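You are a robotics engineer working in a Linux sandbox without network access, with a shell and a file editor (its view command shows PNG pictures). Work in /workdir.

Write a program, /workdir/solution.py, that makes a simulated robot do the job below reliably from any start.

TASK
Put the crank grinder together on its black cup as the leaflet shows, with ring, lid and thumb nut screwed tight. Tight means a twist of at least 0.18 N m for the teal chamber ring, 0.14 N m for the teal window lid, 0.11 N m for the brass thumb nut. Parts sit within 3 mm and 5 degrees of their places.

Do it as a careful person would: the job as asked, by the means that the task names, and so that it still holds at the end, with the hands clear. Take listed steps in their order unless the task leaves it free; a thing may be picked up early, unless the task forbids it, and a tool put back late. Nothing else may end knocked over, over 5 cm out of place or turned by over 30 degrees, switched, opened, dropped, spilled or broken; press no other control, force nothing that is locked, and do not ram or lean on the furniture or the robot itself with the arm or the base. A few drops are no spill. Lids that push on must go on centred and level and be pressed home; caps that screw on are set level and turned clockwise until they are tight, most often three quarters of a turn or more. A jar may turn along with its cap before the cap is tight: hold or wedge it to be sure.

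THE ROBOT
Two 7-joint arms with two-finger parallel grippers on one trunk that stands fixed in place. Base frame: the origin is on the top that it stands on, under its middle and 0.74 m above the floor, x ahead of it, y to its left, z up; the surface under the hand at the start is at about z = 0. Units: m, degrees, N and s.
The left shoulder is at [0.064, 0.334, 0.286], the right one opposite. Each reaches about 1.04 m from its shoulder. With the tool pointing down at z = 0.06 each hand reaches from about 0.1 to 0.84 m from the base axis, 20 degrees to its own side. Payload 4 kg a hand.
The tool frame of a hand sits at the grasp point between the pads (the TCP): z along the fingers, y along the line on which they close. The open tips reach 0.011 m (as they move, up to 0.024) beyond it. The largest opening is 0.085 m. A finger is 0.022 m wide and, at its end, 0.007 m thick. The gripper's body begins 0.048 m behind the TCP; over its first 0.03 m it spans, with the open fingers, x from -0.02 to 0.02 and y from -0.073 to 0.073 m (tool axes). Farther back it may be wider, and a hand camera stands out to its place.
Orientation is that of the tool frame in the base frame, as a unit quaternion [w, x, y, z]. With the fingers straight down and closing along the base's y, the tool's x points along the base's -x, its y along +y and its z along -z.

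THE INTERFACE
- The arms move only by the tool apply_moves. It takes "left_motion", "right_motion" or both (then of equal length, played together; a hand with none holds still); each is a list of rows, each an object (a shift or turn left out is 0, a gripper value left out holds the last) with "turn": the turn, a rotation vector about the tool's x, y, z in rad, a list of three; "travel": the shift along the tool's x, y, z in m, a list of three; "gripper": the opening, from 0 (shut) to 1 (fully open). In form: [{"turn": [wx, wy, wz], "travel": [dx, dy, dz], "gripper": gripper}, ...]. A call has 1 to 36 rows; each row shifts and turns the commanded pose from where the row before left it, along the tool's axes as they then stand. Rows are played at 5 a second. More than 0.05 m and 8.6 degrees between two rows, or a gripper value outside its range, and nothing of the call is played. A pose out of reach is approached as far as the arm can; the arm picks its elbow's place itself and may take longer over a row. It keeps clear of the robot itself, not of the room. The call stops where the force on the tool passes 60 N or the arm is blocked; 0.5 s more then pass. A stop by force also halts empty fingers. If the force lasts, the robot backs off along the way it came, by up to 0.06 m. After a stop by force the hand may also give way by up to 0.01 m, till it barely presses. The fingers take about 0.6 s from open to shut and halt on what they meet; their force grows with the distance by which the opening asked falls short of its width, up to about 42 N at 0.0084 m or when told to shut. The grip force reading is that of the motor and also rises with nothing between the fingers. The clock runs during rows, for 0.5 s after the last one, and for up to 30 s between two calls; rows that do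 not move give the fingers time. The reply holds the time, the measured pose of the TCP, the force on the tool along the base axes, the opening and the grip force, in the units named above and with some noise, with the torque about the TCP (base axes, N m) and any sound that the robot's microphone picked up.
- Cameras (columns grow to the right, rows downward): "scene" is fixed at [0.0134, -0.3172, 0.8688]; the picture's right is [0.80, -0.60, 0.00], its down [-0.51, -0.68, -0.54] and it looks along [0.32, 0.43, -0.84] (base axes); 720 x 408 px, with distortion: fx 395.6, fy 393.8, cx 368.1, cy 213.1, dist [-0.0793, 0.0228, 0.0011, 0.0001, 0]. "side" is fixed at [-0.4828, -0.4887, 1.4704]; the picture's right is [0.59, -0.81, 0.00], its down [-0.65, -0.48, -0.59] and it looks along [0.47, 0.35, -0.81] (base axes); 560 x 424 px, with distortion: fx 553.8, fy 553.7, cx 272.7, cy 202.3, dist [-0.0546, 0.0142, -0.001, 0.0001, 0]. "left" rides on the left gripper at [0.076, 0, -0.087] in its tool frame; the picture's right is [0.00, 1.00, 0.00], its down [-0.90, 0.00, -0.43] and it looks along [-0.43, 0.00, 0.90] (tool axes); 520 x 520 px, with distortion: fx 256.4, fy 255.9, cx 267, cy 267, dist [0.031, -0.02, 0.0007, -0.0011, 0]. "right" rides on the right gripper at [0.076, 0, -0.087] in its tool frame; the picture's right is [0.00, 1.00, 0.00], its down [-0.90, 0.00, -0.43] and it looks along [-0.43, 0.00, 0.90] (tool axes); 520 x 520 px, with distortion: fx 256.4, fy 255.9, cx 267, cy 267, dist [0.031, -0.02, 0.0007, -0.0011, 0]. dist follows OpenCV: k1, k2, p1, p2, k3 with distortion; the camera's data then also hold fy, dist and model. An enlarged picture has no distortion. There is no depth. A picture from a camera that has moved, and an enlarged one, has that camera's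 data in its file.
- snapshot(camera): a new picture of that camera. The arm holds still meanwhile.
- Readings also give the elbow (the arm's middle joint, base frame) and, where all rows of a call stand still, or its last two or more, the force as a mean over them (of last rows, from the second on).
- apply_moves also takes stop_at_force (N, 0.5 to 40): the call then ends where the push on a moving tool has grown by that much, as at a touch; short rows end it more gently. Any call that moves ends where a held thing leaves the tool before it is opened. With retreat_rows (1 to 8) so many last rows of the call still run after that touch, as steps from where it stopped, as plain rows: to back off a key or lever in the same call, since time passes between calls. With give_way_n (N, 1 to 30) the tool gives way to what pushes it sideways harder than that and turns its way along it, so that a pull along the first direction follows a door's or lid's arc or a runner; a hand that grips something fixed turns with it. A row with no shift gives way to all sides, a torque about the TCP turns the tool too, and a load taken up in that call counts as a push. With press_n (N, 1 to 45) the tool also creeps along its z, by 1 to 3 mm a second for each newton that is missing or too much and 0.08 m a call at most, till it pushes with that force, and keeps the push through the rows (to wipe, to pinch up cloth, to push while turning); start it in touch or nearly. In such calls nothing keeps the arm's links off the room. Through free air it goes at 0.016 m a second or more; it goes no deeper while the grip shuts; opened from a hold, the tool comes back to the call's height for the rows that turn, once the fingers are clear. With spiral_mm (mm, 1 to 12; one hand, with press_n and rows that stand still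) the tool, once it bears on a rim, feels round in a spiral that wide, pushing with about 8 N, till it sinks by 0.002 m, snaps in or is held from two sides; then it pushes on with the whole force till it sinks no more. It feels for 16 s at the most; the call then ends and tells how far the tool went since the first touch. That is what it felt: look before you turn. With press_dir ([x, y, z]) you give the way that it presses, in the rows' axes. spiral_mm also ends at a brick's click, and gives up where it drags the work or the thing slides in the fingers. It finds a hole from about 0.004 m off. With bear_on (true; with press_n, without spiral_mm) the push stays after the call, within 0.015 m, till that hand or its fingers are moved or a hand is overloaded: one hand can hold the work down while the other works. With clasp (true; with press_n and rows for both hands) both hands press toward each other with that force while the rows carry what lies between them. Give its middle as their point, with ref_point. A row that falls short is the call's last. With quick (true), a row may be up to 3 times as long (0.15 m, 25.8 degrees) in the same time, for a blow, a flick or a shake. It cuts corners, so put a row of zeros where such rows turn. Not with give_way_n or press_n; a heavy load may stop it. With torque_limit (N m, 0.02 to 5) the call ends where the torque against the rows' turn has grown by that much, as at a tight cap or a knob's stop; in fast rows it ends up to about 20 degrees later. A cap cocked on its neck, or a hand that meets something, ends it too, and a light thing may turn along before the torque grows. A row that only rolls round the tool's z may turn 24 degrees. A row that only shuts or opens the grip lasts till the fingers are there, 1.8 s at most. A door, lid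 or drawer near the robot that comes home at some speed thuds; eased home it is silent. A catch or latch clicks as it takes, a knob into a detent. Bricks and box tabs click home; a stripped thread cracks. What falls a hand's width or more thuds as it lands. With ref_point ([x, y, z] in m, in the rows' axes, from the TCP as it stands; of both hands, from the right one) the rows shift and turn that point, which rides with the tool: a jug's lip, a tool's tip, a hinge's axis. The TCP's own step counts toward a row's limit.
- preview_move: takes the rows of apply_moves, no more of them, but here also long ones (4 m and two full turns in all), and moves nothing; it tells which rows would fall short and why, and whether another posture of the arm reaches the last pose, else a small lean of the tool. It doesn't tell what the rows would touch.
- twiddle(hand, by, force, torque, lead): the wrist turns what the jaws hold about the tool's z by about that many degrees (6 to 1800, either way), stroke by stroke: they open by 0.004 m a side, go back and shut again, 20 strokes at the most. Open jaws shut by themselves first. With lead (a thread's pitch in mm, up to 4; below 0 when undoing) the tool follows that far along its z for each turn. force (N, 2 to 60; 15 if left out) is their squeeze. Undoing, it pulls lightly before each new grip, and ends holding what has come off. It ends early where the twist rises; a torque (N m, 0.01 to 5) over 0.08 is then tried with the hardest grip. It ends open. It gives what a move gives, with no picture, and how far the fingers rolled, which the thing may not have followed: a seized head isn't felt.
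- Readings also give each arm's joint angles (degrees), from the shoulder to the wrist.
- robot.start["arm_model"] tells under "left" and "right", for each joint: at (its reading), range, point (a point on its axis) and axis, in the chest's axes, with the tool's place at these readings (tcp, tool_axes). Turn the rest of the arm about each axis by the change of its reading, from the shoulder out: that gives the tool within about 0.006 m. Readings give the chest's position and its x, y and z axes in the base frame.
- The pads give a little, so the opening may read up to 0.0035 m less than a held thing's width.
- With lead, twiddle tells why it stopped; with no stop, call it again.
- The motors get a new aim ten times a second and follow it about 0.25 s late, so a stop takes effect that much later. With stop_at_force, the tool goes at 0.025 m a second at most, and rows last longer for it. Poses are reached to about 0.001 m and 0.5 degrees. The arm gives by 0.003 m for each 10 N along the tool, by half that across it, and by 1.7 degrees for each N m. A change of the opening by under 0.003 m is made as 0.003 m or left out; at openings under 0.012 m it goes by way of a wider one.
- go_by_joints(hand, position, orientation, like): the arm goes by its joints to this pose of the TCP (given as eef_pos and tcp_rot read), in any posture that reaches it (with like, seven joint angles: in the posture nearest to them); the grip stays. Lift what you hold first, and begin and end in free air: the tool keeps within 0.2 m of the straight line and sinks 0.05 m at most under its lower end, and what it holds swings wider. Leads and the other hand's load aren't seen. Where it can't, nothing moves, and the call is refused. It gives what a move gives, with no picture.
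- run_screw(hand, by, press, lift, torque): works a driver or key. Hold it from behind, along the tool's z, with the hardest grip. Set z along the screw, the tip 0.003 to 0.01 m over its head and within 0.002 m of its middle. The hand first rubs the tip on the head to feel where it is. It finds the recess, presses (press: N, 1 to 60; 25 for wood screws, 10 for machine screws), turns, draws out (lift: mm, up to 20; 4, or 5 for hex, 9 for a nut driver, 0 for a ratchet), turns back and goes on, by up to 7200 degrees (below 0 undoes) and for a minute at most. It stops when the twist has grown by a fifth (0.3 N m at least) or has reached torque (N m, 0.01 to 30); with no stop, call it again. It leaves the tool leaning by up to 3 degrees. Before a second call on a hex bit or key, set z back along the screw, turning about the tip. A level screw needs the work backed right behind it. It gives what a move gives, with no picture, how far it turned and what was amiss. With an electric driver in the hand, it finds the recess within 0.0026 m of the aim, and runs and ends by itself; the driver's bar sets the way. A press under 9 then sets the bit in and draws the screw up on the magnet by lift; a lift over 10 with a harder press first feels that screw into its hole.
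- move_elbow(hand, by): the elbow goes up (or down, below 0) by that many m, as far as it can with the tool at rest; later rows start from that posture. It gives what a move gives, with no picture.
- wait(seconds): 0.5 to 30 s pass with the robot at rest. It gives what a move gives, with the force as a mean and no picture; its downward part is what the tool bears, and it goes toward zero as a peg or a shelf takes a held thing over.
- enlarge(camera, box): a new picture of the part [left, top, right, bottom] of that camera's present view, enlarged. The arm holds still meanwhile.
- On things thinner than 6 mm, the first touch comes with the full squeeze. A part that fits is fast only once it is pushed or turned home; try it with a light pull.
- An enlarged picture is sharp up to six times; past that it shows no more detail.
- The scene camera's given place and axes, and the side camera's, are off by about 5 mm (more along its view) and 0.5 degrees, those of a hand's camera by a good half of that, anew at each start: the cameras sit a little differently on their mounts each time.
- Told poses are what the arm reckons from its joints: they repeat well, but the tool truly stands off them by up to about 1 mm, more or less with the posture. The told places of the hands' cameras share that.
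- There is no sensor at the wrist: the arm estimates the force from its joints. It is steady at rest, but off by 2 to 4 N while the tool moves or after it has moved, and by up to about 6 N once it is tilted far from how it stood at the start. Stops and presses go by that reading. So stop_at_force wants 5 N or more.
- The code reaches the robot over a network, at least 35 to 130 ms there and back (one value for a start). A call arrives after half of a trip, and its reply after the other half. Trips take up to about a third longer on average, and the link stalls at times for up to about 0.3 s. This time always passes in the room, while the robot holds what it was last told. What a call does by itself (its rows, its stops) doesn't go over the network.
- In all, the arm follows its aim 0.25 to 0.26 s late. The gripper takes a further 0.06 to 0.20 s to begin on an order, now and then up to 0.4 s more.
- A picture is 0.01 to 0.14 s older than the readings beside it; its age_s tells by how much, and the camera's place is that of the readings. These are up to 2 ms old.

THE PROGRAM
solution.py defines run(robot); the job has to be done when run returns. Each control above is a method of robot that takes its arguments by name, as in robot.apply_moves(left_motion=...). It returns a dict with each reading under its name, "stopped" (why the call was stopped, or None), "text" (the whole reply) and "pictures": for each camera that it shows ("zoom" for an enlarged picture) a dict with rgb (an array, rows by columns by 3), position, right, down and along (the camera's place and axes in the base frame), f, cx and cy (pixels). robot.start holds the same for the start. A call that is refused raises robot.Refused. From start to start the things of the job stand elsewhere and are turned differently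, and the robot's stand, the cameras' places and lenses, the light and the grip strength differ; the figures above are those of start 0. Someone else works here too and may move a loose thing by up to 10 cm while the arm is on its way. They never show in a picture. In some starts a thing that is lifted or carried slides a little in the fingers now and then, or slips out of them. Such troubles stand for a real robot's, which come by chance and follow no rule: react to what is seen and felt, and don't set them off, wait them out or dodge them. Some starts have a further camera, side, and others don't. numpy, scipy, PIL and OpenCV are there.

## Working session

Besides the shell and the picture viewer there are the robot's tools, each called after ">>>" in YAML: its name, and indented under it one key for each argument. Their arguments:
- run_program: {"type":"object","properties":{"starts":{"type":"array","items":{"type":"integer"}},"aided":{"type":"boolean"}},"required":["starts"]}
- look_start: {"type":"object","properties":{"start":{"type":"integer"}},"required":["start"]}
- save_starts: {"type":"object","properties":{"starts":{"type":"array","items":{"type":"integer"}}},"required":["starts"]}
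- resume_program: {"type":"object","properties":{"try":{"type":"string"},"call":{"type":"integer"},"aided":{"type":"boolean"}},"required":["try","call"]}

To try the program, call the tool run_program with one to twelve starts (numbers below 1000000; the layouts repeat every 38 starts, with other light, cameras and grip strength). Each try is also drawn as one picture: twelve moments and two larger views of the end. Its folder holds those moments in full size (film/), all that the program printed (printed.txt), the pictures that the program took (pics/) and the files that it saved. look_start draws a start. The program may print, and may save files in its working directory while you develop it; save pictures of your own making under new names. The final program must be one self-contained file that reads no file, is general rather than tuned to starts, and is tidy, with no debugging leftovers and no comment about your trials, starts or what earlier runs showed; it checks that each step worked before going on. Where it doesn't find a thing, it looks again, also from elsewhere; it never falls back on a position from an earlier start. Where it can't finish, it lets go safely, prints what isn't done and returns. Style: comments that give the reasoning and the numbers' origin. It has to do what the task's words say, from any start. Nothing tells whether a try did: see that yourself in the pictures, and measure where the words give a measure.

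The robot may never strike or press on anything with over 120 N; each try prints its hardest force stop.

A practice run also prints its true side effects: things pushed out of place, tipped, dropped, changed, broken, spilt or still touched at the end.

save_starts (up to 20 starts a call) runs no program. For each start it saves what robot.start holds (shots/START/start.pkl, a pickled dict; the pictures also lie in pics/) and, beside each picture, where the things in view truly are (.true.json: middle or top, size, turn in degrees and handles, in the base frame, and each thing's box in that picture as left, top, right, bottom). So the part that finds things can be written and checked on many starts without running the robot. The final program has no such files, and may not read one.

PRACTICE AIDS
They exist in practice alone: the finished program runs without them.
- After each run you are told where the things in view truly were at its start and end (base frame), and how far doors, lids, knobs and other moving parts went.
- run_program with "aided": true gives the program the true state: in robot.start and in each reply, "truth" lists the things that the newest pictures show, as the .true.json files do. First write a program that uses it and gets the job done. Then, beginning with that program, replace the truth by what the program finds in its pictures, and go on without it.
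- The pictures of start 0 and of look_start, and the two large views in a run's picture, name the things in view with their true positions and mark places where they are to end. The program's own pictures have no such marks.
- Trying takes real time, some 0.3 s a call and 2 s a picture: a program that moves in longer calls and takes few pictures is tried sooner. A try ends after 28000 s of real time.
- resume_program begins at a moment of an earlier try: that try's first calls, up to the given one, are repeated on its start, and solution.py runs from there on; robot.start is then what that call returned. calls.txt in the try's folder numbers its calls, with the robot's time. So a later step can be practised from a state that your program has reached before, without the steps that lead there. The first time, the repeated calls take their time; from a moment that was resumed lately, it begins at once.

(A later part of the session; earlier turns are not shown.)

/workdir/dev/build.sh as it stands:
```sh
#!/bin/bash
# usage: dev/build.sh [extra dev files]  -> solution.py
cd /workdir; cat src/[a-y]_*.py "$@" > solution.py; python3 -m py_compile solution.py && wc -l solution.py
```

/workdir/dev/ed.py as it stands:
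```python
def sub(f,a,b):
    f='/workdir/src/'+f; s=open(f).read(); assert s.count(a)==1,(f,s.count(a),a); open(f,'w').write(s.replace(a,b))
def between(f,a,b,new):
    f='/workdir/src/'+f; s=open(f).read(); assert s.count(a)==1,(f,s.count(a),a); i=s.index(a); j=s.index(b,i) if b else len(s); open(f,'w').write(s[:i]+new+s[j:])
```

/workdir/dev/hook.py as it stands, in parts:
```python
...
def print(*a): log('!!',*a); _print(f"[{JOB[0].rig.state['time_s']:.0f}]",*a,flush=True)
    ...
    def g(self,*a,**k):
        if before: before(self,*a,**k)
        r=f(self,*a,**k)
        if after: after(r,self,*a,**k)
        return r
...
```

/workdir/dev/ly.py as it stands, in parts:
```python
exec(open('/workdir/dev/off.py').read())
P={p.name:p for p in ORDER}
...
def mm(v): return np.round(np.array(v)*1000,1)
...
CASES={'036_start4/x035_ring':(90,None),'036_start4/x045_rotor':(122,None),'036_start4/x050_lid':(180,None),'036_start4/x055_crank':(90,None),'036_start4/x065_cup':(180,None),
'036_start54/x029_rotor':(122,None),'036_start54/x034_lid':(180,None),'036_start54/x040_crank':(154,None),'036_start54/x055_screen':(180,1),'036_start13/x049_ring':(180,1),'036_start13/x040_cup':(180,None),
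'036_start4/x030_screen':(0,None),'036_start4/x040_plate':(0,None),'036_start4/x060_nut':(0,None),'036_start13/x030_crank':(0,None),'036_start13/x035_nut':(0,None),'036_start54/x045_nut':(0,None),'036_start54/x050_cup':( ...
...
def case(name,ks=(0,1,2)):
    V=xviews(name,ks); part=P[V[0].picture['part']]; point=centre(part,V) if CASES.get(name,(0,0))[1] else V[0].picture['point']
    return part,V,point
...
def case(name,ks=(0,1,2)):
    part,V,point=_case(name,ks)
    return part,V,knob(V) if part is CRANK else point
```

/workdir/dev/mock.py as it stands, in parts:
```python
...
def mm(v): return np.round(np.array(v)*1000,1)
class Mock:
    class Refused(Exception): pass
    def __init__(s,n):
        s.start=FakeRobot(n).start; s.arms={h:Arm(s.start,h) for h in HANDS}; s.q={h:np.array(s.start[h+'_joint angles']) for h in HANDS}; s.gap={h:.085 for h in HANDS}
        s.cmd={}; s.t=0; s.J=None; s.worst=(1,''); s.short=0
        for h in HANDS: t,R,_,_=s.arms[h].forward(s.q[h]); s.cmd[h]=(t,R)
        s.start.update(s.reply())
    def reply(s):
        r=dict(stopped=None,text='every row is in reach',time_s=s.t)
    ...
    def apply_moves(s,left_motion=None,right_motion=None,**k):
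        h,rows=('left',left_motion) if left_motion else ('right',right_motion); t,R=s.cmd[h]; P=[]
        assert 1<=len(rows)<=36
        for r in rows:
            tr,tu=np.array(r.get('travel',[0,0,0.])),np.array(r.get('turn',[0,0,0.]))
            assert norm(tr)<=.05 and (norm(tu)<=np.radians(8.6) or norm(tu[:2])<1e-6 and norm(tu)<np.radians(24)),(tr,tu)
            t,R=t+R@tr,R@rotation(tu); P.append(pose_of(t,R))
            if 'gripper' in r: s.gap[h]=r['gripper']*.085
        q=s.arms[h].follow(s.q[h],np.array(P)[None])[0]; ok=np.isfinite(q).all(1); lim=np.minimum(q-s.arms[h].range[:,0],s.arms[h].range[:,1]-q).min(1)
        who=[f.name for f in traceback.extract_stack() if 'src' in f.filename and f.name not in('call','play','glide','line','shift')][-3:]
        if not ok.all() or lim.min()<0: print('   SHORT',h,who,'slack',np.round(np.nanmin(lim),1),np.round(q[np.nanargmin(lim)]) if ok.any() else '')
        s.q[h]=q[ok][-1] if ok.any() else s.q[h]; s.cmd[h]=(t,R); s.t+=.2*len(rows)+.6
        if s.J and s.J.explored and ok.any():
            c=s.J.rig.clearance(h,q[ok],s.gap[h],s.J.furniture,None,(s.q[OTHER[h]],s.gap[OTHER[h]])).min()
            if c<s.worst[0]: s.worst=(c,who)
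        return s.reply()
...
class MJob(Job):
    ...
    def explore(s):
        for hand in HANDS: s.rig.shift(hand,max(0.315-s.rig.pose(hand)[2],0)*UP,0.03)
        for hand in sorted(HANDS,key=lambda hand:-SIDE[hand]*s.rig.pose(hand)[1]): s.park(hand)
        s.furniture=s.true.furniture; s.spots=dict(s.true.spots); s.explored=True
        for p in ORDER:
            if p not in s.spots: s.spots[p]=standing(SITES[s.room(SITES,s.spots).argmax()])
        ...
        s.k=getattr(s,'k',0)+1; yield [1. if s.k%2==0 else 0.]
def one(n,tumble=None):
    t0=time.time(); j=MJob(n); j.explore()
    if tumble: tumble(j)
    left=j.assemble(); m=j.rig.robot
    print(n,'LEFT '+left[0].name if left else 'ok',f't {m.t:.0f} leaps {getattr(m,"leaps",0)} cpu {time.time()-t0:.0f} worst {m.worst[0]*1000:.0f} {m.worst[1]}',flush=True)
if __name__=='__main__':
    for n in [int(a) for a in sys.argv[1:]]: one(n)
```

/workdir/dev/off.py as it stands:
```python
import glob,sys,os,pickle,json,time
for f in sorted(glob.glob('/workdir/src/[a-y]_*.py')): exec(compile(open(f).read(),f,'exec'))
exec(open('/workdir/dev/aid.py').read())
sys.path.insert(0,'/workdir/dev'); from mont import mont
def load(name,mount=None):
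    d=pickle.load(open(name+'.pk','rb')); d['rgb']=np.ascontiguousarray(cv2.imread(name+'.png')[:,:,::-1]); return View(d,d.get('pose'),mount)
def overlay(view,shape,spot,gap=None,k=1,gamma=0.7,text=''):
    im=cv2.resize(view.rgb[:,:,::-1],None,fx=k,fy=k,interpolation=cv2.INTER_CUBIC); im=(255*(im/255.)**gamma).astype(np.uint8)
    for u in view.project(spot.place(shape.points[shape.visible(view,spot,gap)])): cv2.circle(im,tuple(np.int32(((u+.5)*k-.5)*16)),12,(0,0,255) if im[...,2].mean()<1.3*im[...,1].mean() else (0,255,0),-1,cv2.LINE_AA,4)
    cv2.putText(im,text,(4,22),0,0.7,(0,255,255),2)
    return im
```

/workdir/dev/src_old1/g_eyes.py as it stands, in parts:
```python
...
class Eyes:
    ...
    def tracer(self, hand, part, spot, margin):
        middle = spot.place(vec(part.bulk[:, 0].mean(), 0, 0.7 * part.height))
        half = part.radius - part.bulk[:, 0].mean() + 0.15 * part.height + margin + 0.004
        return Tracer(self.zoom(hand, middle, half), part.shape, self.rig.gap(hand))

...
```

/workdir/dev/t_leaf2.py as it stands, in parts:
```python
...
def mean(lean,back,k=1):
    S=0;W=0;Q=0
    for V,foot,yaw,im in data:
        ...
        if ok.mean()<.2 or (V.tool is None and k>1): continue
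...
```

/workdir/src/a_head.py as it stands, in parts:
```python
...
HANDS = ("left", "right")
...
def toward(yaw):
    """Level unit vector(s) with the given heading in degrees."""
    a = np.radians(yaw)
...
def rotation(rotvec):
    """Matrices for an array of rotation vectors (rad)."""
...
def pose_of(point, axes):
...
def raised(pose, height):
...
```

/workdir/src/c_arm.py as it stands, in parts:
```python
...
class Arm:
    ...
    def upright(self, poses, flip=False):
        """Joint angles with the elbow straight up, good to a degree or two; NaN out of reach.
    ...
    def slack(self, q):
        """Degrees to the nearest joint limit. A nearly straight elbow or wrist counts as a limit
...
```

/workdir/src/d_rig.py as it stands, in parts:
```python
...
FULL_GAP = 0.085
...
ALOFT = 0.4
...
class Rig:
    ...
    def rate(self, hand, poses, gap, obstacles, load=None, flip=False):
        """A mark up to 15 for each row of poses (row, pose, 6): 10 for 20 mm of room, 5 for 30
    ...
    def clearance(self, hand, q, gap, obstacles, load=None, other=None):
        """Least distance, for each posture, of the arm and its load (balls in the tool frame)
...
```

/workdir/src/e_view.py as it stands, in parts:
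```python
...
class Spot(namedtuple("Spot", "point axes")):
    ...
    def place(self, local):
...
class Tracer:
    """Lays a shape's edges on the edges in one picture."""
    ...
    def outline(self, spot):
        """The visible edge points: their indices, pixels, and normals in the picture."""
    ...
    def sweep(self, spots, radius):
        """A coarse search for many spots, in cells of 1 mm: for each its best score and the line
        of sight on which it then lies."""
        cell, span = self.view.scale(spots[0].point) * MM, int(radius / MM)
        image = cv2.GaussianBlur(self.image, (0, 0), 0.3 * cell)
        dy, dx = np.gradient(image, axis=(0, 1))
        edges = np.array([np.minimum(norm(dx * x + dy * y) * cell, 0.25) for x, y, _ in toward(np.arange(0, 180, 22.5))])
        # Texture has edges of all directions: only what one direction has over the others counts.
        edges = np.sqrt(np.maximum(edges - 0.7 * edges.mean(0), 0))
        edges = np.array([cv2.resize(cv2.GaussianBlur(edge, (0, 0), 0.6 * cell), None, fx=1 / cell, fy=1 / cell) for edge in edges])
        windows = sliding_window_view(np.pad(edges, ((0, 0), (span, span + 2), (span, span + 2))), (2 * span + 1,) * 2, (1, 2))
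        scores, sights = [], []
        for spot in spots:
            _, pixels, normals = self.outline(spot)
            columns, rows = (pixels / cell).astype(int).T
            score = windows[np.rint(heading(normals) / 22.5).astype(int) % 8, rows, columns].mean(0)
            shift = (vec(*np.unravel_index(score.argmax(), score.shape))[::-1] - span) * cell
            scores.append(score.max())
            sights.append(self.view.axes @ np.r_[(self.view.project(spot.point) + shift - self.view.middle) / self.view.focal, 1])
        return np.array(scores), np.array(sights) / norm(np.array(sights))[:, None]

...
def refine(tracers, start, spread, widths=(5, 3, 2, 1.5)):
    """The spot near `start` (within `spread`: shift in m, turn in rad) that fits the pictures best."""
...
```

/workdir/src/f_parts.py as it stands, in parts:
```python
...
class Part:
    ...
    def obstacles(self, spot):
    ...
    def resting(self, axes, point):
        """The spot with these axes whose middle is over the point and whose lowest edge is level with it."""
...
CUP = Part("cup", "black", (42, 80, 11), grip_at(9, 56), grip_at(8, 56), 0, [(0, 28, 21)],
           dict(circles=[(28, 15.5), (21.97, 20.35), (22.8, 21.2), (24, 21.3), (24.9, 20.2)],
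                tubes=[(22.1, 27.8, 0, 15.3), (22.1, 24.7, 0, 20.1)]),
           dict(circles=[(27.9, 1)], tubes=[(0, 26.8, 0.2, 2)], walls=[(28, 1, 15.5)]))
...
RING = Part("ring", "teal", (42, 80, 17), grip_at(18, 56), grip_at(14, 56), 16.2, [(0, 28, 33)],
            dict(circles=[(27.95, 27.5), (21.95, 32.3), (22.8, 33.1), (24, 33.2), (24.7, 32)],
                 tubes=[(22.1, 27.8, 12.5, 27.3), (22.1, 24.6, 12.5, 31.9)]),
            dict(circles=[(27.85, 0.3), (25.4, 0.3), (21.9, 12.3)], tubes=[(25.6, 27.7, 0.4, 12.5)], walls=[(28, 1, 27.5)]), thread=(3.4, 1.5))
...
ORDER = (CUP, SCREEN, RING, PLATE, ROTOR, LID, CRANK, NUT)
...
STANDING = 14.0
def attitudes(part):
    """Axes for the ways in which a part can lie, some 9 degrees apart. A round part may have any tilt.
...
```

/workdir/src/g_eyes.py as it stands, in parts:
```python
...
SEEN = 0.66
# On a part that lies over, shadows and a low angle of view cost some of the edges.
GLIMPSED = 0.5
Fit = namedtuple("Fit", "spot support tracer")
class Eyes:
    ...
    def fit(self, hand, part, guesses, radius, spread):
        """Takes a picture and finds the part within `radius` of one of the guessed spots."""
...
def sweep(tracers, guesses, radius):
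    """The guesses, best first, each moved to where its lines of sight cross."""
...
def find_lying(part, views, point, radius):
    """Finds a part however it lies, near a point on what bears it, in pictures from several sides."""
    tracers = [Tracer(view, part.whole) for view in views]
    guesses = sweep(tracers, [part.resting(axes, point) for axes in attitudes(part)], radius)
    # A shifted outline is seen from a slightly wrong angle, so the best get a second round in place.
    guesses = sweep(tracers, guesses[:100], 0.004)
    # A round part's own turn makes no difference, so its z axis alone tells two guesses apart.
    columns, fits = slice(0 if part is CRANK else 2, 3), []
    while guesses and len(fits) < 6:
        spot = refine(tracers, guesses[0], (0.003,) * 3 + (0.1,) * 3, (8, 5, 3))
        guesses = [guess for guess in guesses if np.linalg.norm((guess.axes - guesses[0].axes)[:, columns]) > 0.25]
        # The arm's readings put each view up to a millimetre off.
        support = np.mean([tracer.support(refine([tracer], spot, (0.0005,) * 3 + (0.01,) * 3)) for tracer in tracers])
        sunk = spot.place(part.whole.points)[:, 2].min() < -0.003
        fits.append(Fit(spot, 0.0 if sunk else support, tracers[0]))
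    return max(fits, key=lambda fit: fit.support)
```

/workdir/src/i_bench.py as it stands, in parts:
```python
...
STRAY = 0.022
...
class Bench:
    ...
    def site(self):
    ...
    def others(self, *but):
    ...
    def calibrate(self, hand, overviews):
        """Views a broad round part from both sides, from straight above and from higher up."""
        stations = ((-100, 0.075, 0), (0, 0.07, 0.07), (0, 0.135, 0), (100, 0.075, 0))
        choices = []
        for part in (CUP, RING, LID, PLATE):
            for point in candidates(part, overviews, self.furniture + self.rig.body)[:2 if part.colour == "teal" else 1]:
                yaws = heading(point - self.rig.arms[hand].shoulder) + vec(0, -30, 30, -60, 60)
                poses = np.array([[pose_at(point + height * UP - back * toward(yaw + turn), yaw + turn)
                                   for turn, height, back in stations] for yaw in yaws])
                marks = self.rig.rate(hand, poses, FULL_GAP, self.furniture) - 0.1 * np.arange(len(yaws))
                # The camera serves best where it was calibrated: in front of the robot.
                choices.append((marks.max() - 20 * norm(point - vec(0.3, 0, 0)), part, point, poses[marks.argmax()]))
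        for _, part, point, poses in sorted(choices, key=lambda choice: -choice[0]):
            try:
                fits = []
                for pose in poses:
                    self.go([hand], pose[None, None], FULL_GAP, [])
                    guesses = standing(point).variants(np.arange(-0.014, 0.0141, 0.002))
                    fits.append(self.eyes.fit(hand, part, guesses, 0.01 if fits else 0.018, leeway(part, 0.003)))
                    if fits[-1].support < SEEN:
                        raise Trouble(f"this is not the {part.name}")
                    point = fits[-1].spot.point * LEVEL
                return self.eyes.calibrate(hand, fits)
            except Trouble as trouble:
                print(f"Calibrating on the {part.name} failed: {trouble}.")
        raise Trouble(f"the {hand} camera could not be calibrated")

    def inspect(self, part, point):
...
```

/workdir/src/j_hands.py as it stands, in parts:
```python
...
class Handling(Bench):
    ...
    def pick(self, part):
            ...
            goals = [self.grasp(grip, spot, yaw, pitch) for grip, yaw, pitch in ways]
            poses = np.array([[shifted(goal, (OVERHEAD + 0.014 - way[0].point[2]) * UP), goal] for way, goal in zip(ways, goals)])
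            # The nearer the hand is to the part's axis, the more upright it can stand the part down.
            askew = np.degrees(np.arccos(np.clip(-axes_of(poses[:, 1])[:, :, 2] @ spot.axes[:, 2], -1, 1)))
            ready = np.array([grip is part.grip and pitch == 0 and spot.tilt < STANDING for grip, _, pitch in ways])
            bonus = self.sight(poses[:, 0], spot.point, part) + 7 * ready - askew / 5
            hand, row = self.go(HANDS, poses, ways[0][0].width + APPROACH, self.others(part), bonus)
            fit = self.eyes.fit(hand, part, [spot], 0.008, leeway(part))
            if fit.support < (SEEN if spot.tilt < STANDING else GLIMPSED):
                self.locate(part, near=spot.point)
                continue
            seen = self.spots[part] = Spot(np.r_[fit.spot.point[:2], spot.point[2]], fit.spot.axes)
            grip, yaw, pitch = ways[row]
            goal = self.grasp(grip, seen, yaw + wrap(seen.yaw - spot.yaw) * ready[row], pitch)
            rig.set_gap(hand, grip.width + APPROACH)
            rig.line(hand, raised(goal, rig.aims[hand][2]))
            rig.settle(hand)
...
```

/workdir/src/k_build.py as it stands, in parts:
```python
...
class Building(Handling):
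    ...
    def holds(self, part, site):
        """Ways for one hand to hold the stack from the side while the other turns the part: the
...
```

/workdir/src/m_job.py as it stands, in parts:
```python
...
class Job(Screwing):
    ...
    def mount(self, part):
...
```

```bash
cd /workdir; cat > /tmp/e.py <<'E'
import sys; sys.path.insert(0,'/workdir/dev')
from ed import *
between('g_eyes.py','    # A shifted outline is seen from',None,'''    fits = []
    # The coarse score favours outlines with few edges, so each way of lying gets its own chance.
    for low, high in ((0, 5), (5, 50), (50, 130), (130, 175), (175, 181)):
        band = [guess for guess in guesses if low <= guess.tilt < high][:30]
        # A shifted outline is seen from a slightly wrong angle: a second round in place mends that.
        for guess in sweep(tracers, band, 0.004)[:2] if band else []:
            spot = refine(tracers, guess, (0.003,) * 3 + (0.1,) * 3, (8, 5, 3))
            # The arm's readings put each view up to a millimetre off.
            support = np.mean([tracer.support(refine([tracer], spot, (0.0005,) * 3 + (0.01,) * 3)) for tracer in tracers])
            sunk = spot.place(part.whole.points)[:, 2].min() < -0.003
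            fits.append(Fit(spot, 0.0 if sunk else support, tracers[0]))
    return max(fits, key=lambda fit: fit.support)
''')
sub('g_eyes.py','GLIMPSED = 0.5','GLIMPSED = 0.54')
sub('e_view.py','''            _, pixels, normals = self.outline(spot)
            columns, rows = (pixels / cell).astype(int).T
''','''            _, pixels, normals = self.outline(spot)
            columns, rows = (pixels / cell).astype(int).T
''')
E
python3 /tmp/e.py; cat > /tmp/t.py <<'E'
exec(open('/workdir/dev/ly.py').read())
rng=np.random.default_rng(2); half=int(sys.argv[1])
for name in list(CASES)[half::2]:
    s=f'{name[9:]} true {CASES[name][0]}:'
    for ks in ((0,1,2),(2,3,4)):
        part,V,point=case(name,ks); point=point+0.014*toward(rng.uniform(0,360)); fit=find_lying(part,V,point,STRAY); s+=f' {fit.support:.2f} t{fit.spot.tilt:.0f}'
    for other in ORDER:
        if other is not part and other.colour==part.colour and other is not CUP:
            try: f=find_lying(other,V,point,STRAY); s+=f' | {other.name} {f.support:.2f} t{f.spot.tilt:.0f} z{(f.spot.place(other.whole.points)[:,2].min())*1000:.0f}'
            except Trouble as t: s+=f' | {other.name} {t}'
    print(s,flush=True)
E
cp /tmp/t.py dev/t_ly.py; export OMP_NUM_THREADS=1; (python3 /tmp/t.py 0 > /tmp/a.txt 2>&1 & python3 /tmp/t.py 1 > /tmp/b.txt 2>&1; wait); cat /tmp/a.txt /tmp/b.txt
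```

```text
4/x035_ring true 90: 0.65 t90 0.63 t90 | lid 0.49 t90 z-0
4/x050_lid true 180: 0.73 t180 0.72 t174 | ring 0.00 t0 z-4
4/x065_cup true 180: 0.86 t180 0.84 t180 | crank 0.00 t1 z-23
54/x034_lid true 180: 0.75 t179 0.74 t178 | ring 0.00 t0 z-4
54/x055_screen true 180: 0.82 t179 0.84 t180 | nut 0.00 t3 z-62
13/x040_cup true 180: 0.87 t180 0.74 t176 | crank 0.00 t4 z-91
4/x040_plate true 0: 0.90 t0 0.92 t0
13/x030_crank true 0: 0.85 t1 0.83 t3
54/x045_nut true 0: 0.82 t1 0.83 t1 | screen 0.07 t3 z4
54/x060_ring true 0: 0.76 t0 0.79 t0 | lid 0.50 t178 z4
4/x045_rotor true 122: 0.77 t122 0.77 t122
4/x055_crank true 90: 0.77 t91 0.77 t92
54/x029_rotor true 122: 0.78 t123 0.79 t123
54/x040_crank true 154: 0.86 t155 0.88 t155
13/x049_ring true 180: 0.88 t180 0.86 t176 | lid 0.62 t179 z10
4/x030_screen true 0: 0.83 t0 0.60 t179 | nut 0.63 t136 z22
4/x060_nut true 0: 0.83 t0 0.79 t0 | screen 0.00 t4 z-12
13/x035_nut true 0: 0.84 t1 0.83 t1 | screen 0.15 t81 z33
54/x050_cup true 0: 0.84 t0 0.89 t0 | crank 0.00 t1 z-56
54/x065_plate true 0: 0.90 t0 0.92 t1
```

```bash
cd /workdir; cat > /tmp/t.py <<'E'
exec(open('/workdir/dev/ly.py').read())
part,views,p0=case('036_start4/x030_screen',(2,3,4))
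print([mm(v.origin-p0).round() for v in views])
for a in range(0,360,60):
    point=p0+0.014*toward(a)
    tracers = [Tracer(view, part.whole) for view in views]
    guesses = sweep(tracers, [part.resting(axes, point) for axes in attitudes(part)], STRAY)
    g0=[g for g in guesses if g.tilt<5]; g=sweep(tracers,g0,0.004)[0]
    spot = refine(tracers, g, (0.003,) * 3 + (0.1,) * 3, (8, 5, 3))
    su = np.mean([tracer.support(refine([tracer], spot, (0.0005,) * 3 + (0.01,) * 3)) for tracer in tracers])
    print(mm(g0[0].point-p0).round(),mm(g.point-p0).round(),mm(spot.point-p0).round(),round(spot.tilt),round(su,2))
E
python3 /tmp/t.py; sed -n '/^def sweep/,$p' src/g_eyes.py
```

```text
[array([ -75., -128.,  145.]), array([-76.,  -2., 195.]), array([ -73., -128.,  146.])]
[-3. -0. -1.] [-0.  1. -0.] [-0.  0. -0.] 0 0.84
[-0.  0. -3.] [-1.  1.  0.] [-0.  0. -0.] 0 0.84
[-0.  0. -1.] [-1.  0. -0.] [-0.  0. -0.] 0 0.84
[-1.  0. -0.] [-0.  1. -1.] [-0.  0. -0.] 0 0.84
[-0.  1. -4.] [-0.  1. -1.] [-0.  0. -0.] 0 0.84
[-1.  1. -0.] [-0.  1. -0.] [-0.  0. -0.] 0 0.85
def sweep(tracers, guesses, radius):
    """The guesses, best first, each moved to where its lines of sight cross."""
    scores, sights = (np.array(each) for each in zip(*(tracer.sweep(guesses, radius) for tracer in tracers)))
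    across = np.eye(3) - sights[..., None] * sights[..., None, :]
    origins = np.array([tracer.view.origin for tracer in tracers])[:, None]
    # A faint pull toward the guess settles what nearly parallel sights leave open.
    points = np.linalg.solve(across.sum(0) + 0.01 * np.eye(3), (apply(across, origins).sum(0) + 0.01 * np.array([g.point for g in guesses]))[..., None])
    return [Spot(points[index, :, 0], guesses[index].axes) for index in np.argsort(-scores.sum(0))]


def find_lying(part, views, point, radius):
    """Finds a part however it lies, near a point on what bears it, in pictures from several sides."""
    tracers = [Tracer(view, part.whole) for view in views]
    guesses = sweep(tracers, [part.resting(axes, point) for axes in attitudes(part)], radius)
    fits = []
    # The coarse score favours outlines with few edges, so each way of lying gets its own chance.
    for low, high in ((0, 5), (5, 50), (50, 130), (130, 175), (175, 181)):
        band = [guess for guess in guesses if low <= guess.tilt < high][:30]
        # A shifted outline is seen from a slightly wrong angle: a second round in place mends that.
        for guess in sweep(tracers, band, 0.004)[:2] if band else []:
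            spot = refine(tracers, guess, (0.003,) * 3 + (0.1,) * 3, (8, 5, 3))
            # The arm's readings put each view up to a millimetre off.
            support = np.mean([tracer.support(refine([tracer], spot, (0.0005,) * 3 + (0.01,) * 3)) for tracer in tracers])
            sunk = spot.place(part.whole.points)[:, 2].min() < -0.003
            fits.append(Fit(spot, 0.0 if sunk else support, tracers[0]))
    return max(fits, key=lambda fit: fit.support)
```

```bash
cd /workdir; cat > /tmp/e.py <<'E'
import sys; sys.path.insert(0,'/workdir/dev')
from ed import *
between('g_eyes.py','    guesses = sweep(tracers, [part.resting',None,'''    # A shifted outline is seen from a slightly wrong angle, so a first round only finds the place.
    guesses = sweep(tracers, [part.resting(axes, point) for axes in attitudes(part)[::3]], radius)
    point = np.r_[np.median([guess.place(part.middle) for guess in guesses[:7]], 0)[:2], point[2]]
    guesses, fits = sweep(tracers, [part.resting(axes, point) for axes in attitudes(part)], radius / 2), []
    # The coarse score favours outlines with few edges, so each way of lying gets its own chance.
    for low, high in ((0, 5), (5, 50), (50, 130), (130, 175), (175, 181)):
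        for guess in [guess for guess in guesses if low <= guess.tilt < high][:2]:
            spot = refine(tracers, guess, (0.003,) * 3 + (0.1,) * 3, (8, 5, 3))
            # The arm's readings put each view up to a millimetre off.
            support = np.mean([tracer.support(refine([tracer], spot, (0.0005,) * 3 + (0.01,) * 3)) for tracer in tracers])
            # A part neither floats nor sinks in; on another part, the height of its rest is less sure.
            rests = abs(spot.place(part.whole.points)[:, 2].min() - point[2]) < 0.0035 + 0.2 * point[2]
            fits.append(Fit(spot, support * rests, tracers[0]))
    return max(fits, key=lambda fit: fit.support)
''')
E
python3 /tmp/e.py; export OMP_NUM_THREADS=1; (python3 dev/t_ly.py 0 > /tmp/a.txt 2>&1 & python3 dev/t_ly.py 1 > /tmp/b.txt 2>&1; wait); cat /tmp/a.txt /tmp/b.txt | cut -c1-100
```

```text
4/x035_ring true 90: 0.65 t90 0.64 t90 | lid 0.41 t98 z-0
4/x050_lid true 180: 0.73 t180 0.69 t174 | ring 0.00 t1 z-4
4/x065_cup true 180: 0.81 t177 0.84 t180 | crank 0.00 t1 z-10
54/x034_lid true 180: 0.75 t179 0.74 t179 | ring 0.00 t1 z-5
54/x055_screen true 180: 0.82 t179 0.84 t180 | nut 0.00 t2 z-9
13/x040_cup true 180: 0.87 t180 0.80 t178 | crank 0.23 t30 z2
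4/x040_plate true 0: 0.90 t1 0.92 t0
13/x030_crank true 0: 0.85 t1 0.82 t1
54/x045_nut true 0: 0.81 t1 0.84 t1 | screen 0.07 t3 z1
54/x060_ring true 0: 0.75 t0 0.79 t0 | lid 0.53 t170 z1
4/x045_rotor true 122: 0.76 t123 0.79 t124
4/x055_crank true 90: 0.77 t91 0.26 t90
54/x029_rotor true 122: 0.78 t123 0.79 t123
54/x040_crank true 154: 0.86 t155 0.88 t155
13/x049_ring true 180: 0.88 t180 0.86 t180 | lid 0.00 t2 z11
4/x030_screen true 0: 0.84 t1 0.84 t0 | nut 0.00 t1 z5
4/x060_nut true 0: 0.83 t1 0.80 t0 | screen 0.10 t90 z-3
13/x035_nut true 0: 0.85 t1 0.82 t0 | screen 0.00 t2 z27
54/x050_cup true 0: 0.85 t0 0.87 t1 | crank 0.00 t1 z-12
54/x065_plate true 0: 0.91 t2 0.92 t0
```

```bash
cd /workdir; cat > /tmp/e.py <<'E'
import sys; sys.path.insert(0,'/workdir/dev')
from ed import *
between('g_eyes.py','    # A shifted outline is seen from','    # The coarse score','''    # A shifted outline is seen from a slightly wrong angle, so the first round only finds the place.
    for _ in range(2):
        guesses = sweep(tracers, [part.resting(axes, point) for axes in attitudes(part)], radius)
        point = np.r_[guesses[0].place(part.middle)[:2], point[2]]
    fits = []
''')
E
python3 /tmp/e.py; export OMP_NUM_THREADS=1; sed -i 's/default_rng(2)/default_rng(3)/' dev/t_ly.py; (python3 dev/t_ly.py 0 > /tmp/a.txt 2>&1 & python3 dev/t_ly.py 1 > /tmp/b.txt 2>&1; wait); cat /tmp/a.txt /tmp/b.txt | cut -c1-100 | sed 's/ z-*[0-9]*$//' | paste - - | column -t -s$'\t'
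```

```text
bash: column: command not found
```

```bash
cat /tmp/a.txt /tmp/b.txt | cut -c1-100 | sed 's/ z-*[0-9]*$//' | paste - -
```

```text
4/x035_ring true 90: 0.65 t90 0.64 t90 | lid 0.40 t98	4/x050_lid true 180: 0.75 t176 0.70 t174 | ring 0.00 t1
4/x065_cup true 180: 0.86 t180 0.75 t180 | crank 0.07 t157	54/x034_lid true 180: 0.75 t179 0.73 t178 | ring 0.00 t1
54/x055_screen true 180: 0.82 t179 0.84 t180 | nut 0.00 t2	13/x040_cup true 180: 0.86 t180 0.78 t178 | crank 0.24 t87
4/x040_plate true 0: 0.90 t0 0.92 t0	13/x030_crank true 0: 0.85 t0 0.82 t1
54/x045_nut true 0: 0.80 t1 0.84 t1 | screen 0.16 t108	54/x060_ring true 0: 0.76 t0 0.79 t0 | lid 0.51 t174
4/x045_rotor true 122: 0.76 t123 0.79 t123	4/x055_crank true 90: 0.78 t91 0.78 t92
54/x029_rotor true 122: 0.78 t123 0.79 t123	54/x040_crank true 154: 0.85 t155 0.88 t155
13/x049_ring true 180: 0.88 t180 0.87 t179 | lid 0.00 t2	4/x030_screen true 0: 0.83 t1 0.84 t0 | nut 0.53 t45
4/x060_nut true 0: 0.83 t0 0.80 t0 | screen 0.00 t0	13/x035_nut true 0: 0.83 t2 0.83 t0 | screen 0.00 t4
54/x050_cup true 0: 0.85 t0 0.88 t1 | crank 0.32 t153	54/x065_plate true 0: 0.91 t2 0.92 t0
```

```bash
cd /workdir; cat > /tmp/e.py <<'E'
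import sys; sys.path.insert(0,'/workdir/dev')
from ed import *
sub('g_eyes.py','''# On a part that lies over, shadows and a low angle of view cost some of the edges.
GLIMPSED = 0.54''','''# A part that lies over shows 63 % and more of all its edges in three views, a wrong one 53 % at most.
GLIMPSED = 0.57''')
sub('j_hands.py','if fit.support < (SEEN if spot.tilt < STANDING else GLIMPSED):','if fit.support < SEEN * (1.0 if spot.tilt < STANDING else 0.75):')
f='/workdir/dev/mock.py'; s=open(f).read()
s=s.replace("""            t,R=t+R@tr,R@rotation(tu); P.append(pose_of(t,R))
""","""            P.append(pose_of(t+R@tr/2,R@rotation(tu/2))); t,R=t+R@tr,R@rotation(tu); P.append(pose_of(t,R))
""")
s=s.replace("""        if not ok.all() or lim.min()<0: print('   SHORT',h,who,'slack',np.round(np.nanmin(lim),1),np.round(q[np.nanargmin(lim)]) if ok.any() else '')
""","""        if not ok.all() or lim.min()<0: raise Stop(f"SHORT {h} {who} {np.round(q[np.nanargmin(lim) if ok.all() else ok.sum()-1])}")
""")
s=s.replace("class Mock:","class Stop(Exception): pass\nclass Mock:")
s=s.replace("            if c<s.worst[0]: s.worst=(c,who)","            if c<s.worst[0] and 'set_gap' not in who: s.worst=(c,who)")
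i=s.index("def one(")
s=s[:i]+'''def one(n,tumble=None):
    t0=time.time(); j=MJob(n); j.explore(); m=j.rig.robot; msg=''
    if tumble: tumble(j)
    try:
        for p in ORDER: j.mount(p)
    except (Stop,Trouble) as e: msg=f"{p.name}: {e} {[f.name for f in traceback.extract_tb(e.__traceback__) if 'src' in f.filename][1:5] if isinstance(e,Trouble) else ''}"
    if m.worst[0]<0.002: msg+=f' worst {m.worst[0]*1000:.0f} {m.worst[1]}'
    print(f'{n} {msg}' if msg else f'{n}ok',end='\\n' if msg else ' ',flush=True); return j
if __name__=='__main__' and 'mock' in sys.argv[0]:
    for n in [int(a) for a in sys.argv[1:]]: one(n)
'''
open(f,'w').write(s)
open('/workdir/dev/mockall.sh','w').write('''#!/bin/bash
cd /workdir; export OMP_NUM_THREADS=1 OPENBLAS_NUM_THREADS=1; S=${1:-dev/mock.py}
python3 $S $(seq 0 2 37) > /tmp/m1.txt 2>&1 & python3 $S $(seq 1 2 37) > /tmp/m2.txt 2>&1; wait; cat /tmp/m1.txt /tmp/m2.txt | cut -c1-220 | head -45
''')
E
python3 /tmp/e.py; chmod +x dev/mockall.sh; cat > /tmp/t.py <<'E'
exec(open('/workdir/dev/mock.py').read())
for n in (2,3,13):
    j=one(n); rig=j.rig; poses,bonus=j.holds(RING,j.site); obs=j.obstacles(j.others(*j.built))
    marks=np.array([rig.rate(h,poses,FULL_GAP,obs,flip=True) for h in HANDS])+bonus
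    print(' site',j.site.round(2),'feasible',np.isfinite(marks).sum())
    for k in np.argsort(-marks.ravel())[:12:4]:
        w,r=np.unravel_index(k,marks.shape); h=HANDS[w]; g=poses[r,0]; path=np.array([raised(g,z) for z in np.linspace(ALOFT,g[2],6)]); q=rig.arms[h].upright(path,True)
        print('  ',h,g[:4].round(2),round(marks[w,r],1),'slack',rig.arms[h].slack(q).round(),'clear',(rig.clearance(h,q,FULL_GAP,obs)*1000).round(),q[0].round())
E
python3 /tmp/t.py
```

```text
2 ring: no arm finds a clear way there ['tighten', 'take_stations', 'go']
 site [ 0.26 -0.06  0.  ] feasible 4
   right [  0.22  -0.01   0.07 310.  ] 5.5 slack [-12.  -6.   0.   6.  10.  13.] clear [  8.   5.  -5. -11.  -6.  11.] [  94.   42.    0.   76. -132. -129.   42.]
   right [  0.2   -0.04   0.07 340.  ] -inf slack [ 5. 12. 19. 24. 29. 33.] clear [-46. -48. -59. -59. -52. -43.] [ 111.   27.    0.  105. -127. -112.   38.]
   right [  0.19  -0.05   0.07 350.  ] -inf slack [10. 17. 24. 24. 26. 30.] clear [-54. -67. -64. -50. -69. -51.] [ 117.   21.    0.  114. -124. -107.   36.]
3 ring: no arm finds a clear way there ['tighten', 'take_stations', 'go']
 site [ 0.28 -0.1   0.  ] feasible 12
   right [  0.24  -0.05   0.07 310.  ] 10.2 slack [-7. -1.  6. 11. 16. 20.] clear [41. 38. 28. 23. 27. 32.] [  92.   37.    0.   86. -133. -124.   39.]
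   right [  0.26  -0.04   0.09 290.  ] 6.3 slack [-19. -13.  -7.  -2.   3.   6.] clear [ 9. 10.  6. -2.  0. 20.] [  81.   46.    0.   68. -137. -136.   40.]
   right [  0.26  -0.04   0.1  290.  ] 3.0 slack [-19. -13.  -7.  -2.   2.   5.] clear [ 9. 11.  8. -2. -1. 17.] [  81.   46.    0.   68. -137. -136.   40.]
13 ring: no arm finds a clear way there ['tighten', 'take_stations', 'go']
 site [ 0.26 -0.1   0.  ] feasible 10
   right [  0.22  -0.05   0.07 310.  ] 9.9 slack [-9. -2.  5. 10. 15. 19.] clear [46. 43. 32. 27. 31. 20.] [  94.   37.    0.   86. -135. -126.   37.]
   right [  0.23  -0.04   0.07 300.  ] 2.3 slack [-14.  -7.  -1.   4.   9.  13.] clear [  2.  -0.  -9. -15. -10.   7.] [  89.   41.    0.   77. -137. -131.   38.]
   right [  0.23  -0.04   0.1  300.  ] -1.7 slack [-14.  -8.  -2.   3.   8.  11.] clear [  2.   1.  -5. -15. -15.   5.] [  89.   41.    0.   77. -137. -131.   38.]
```

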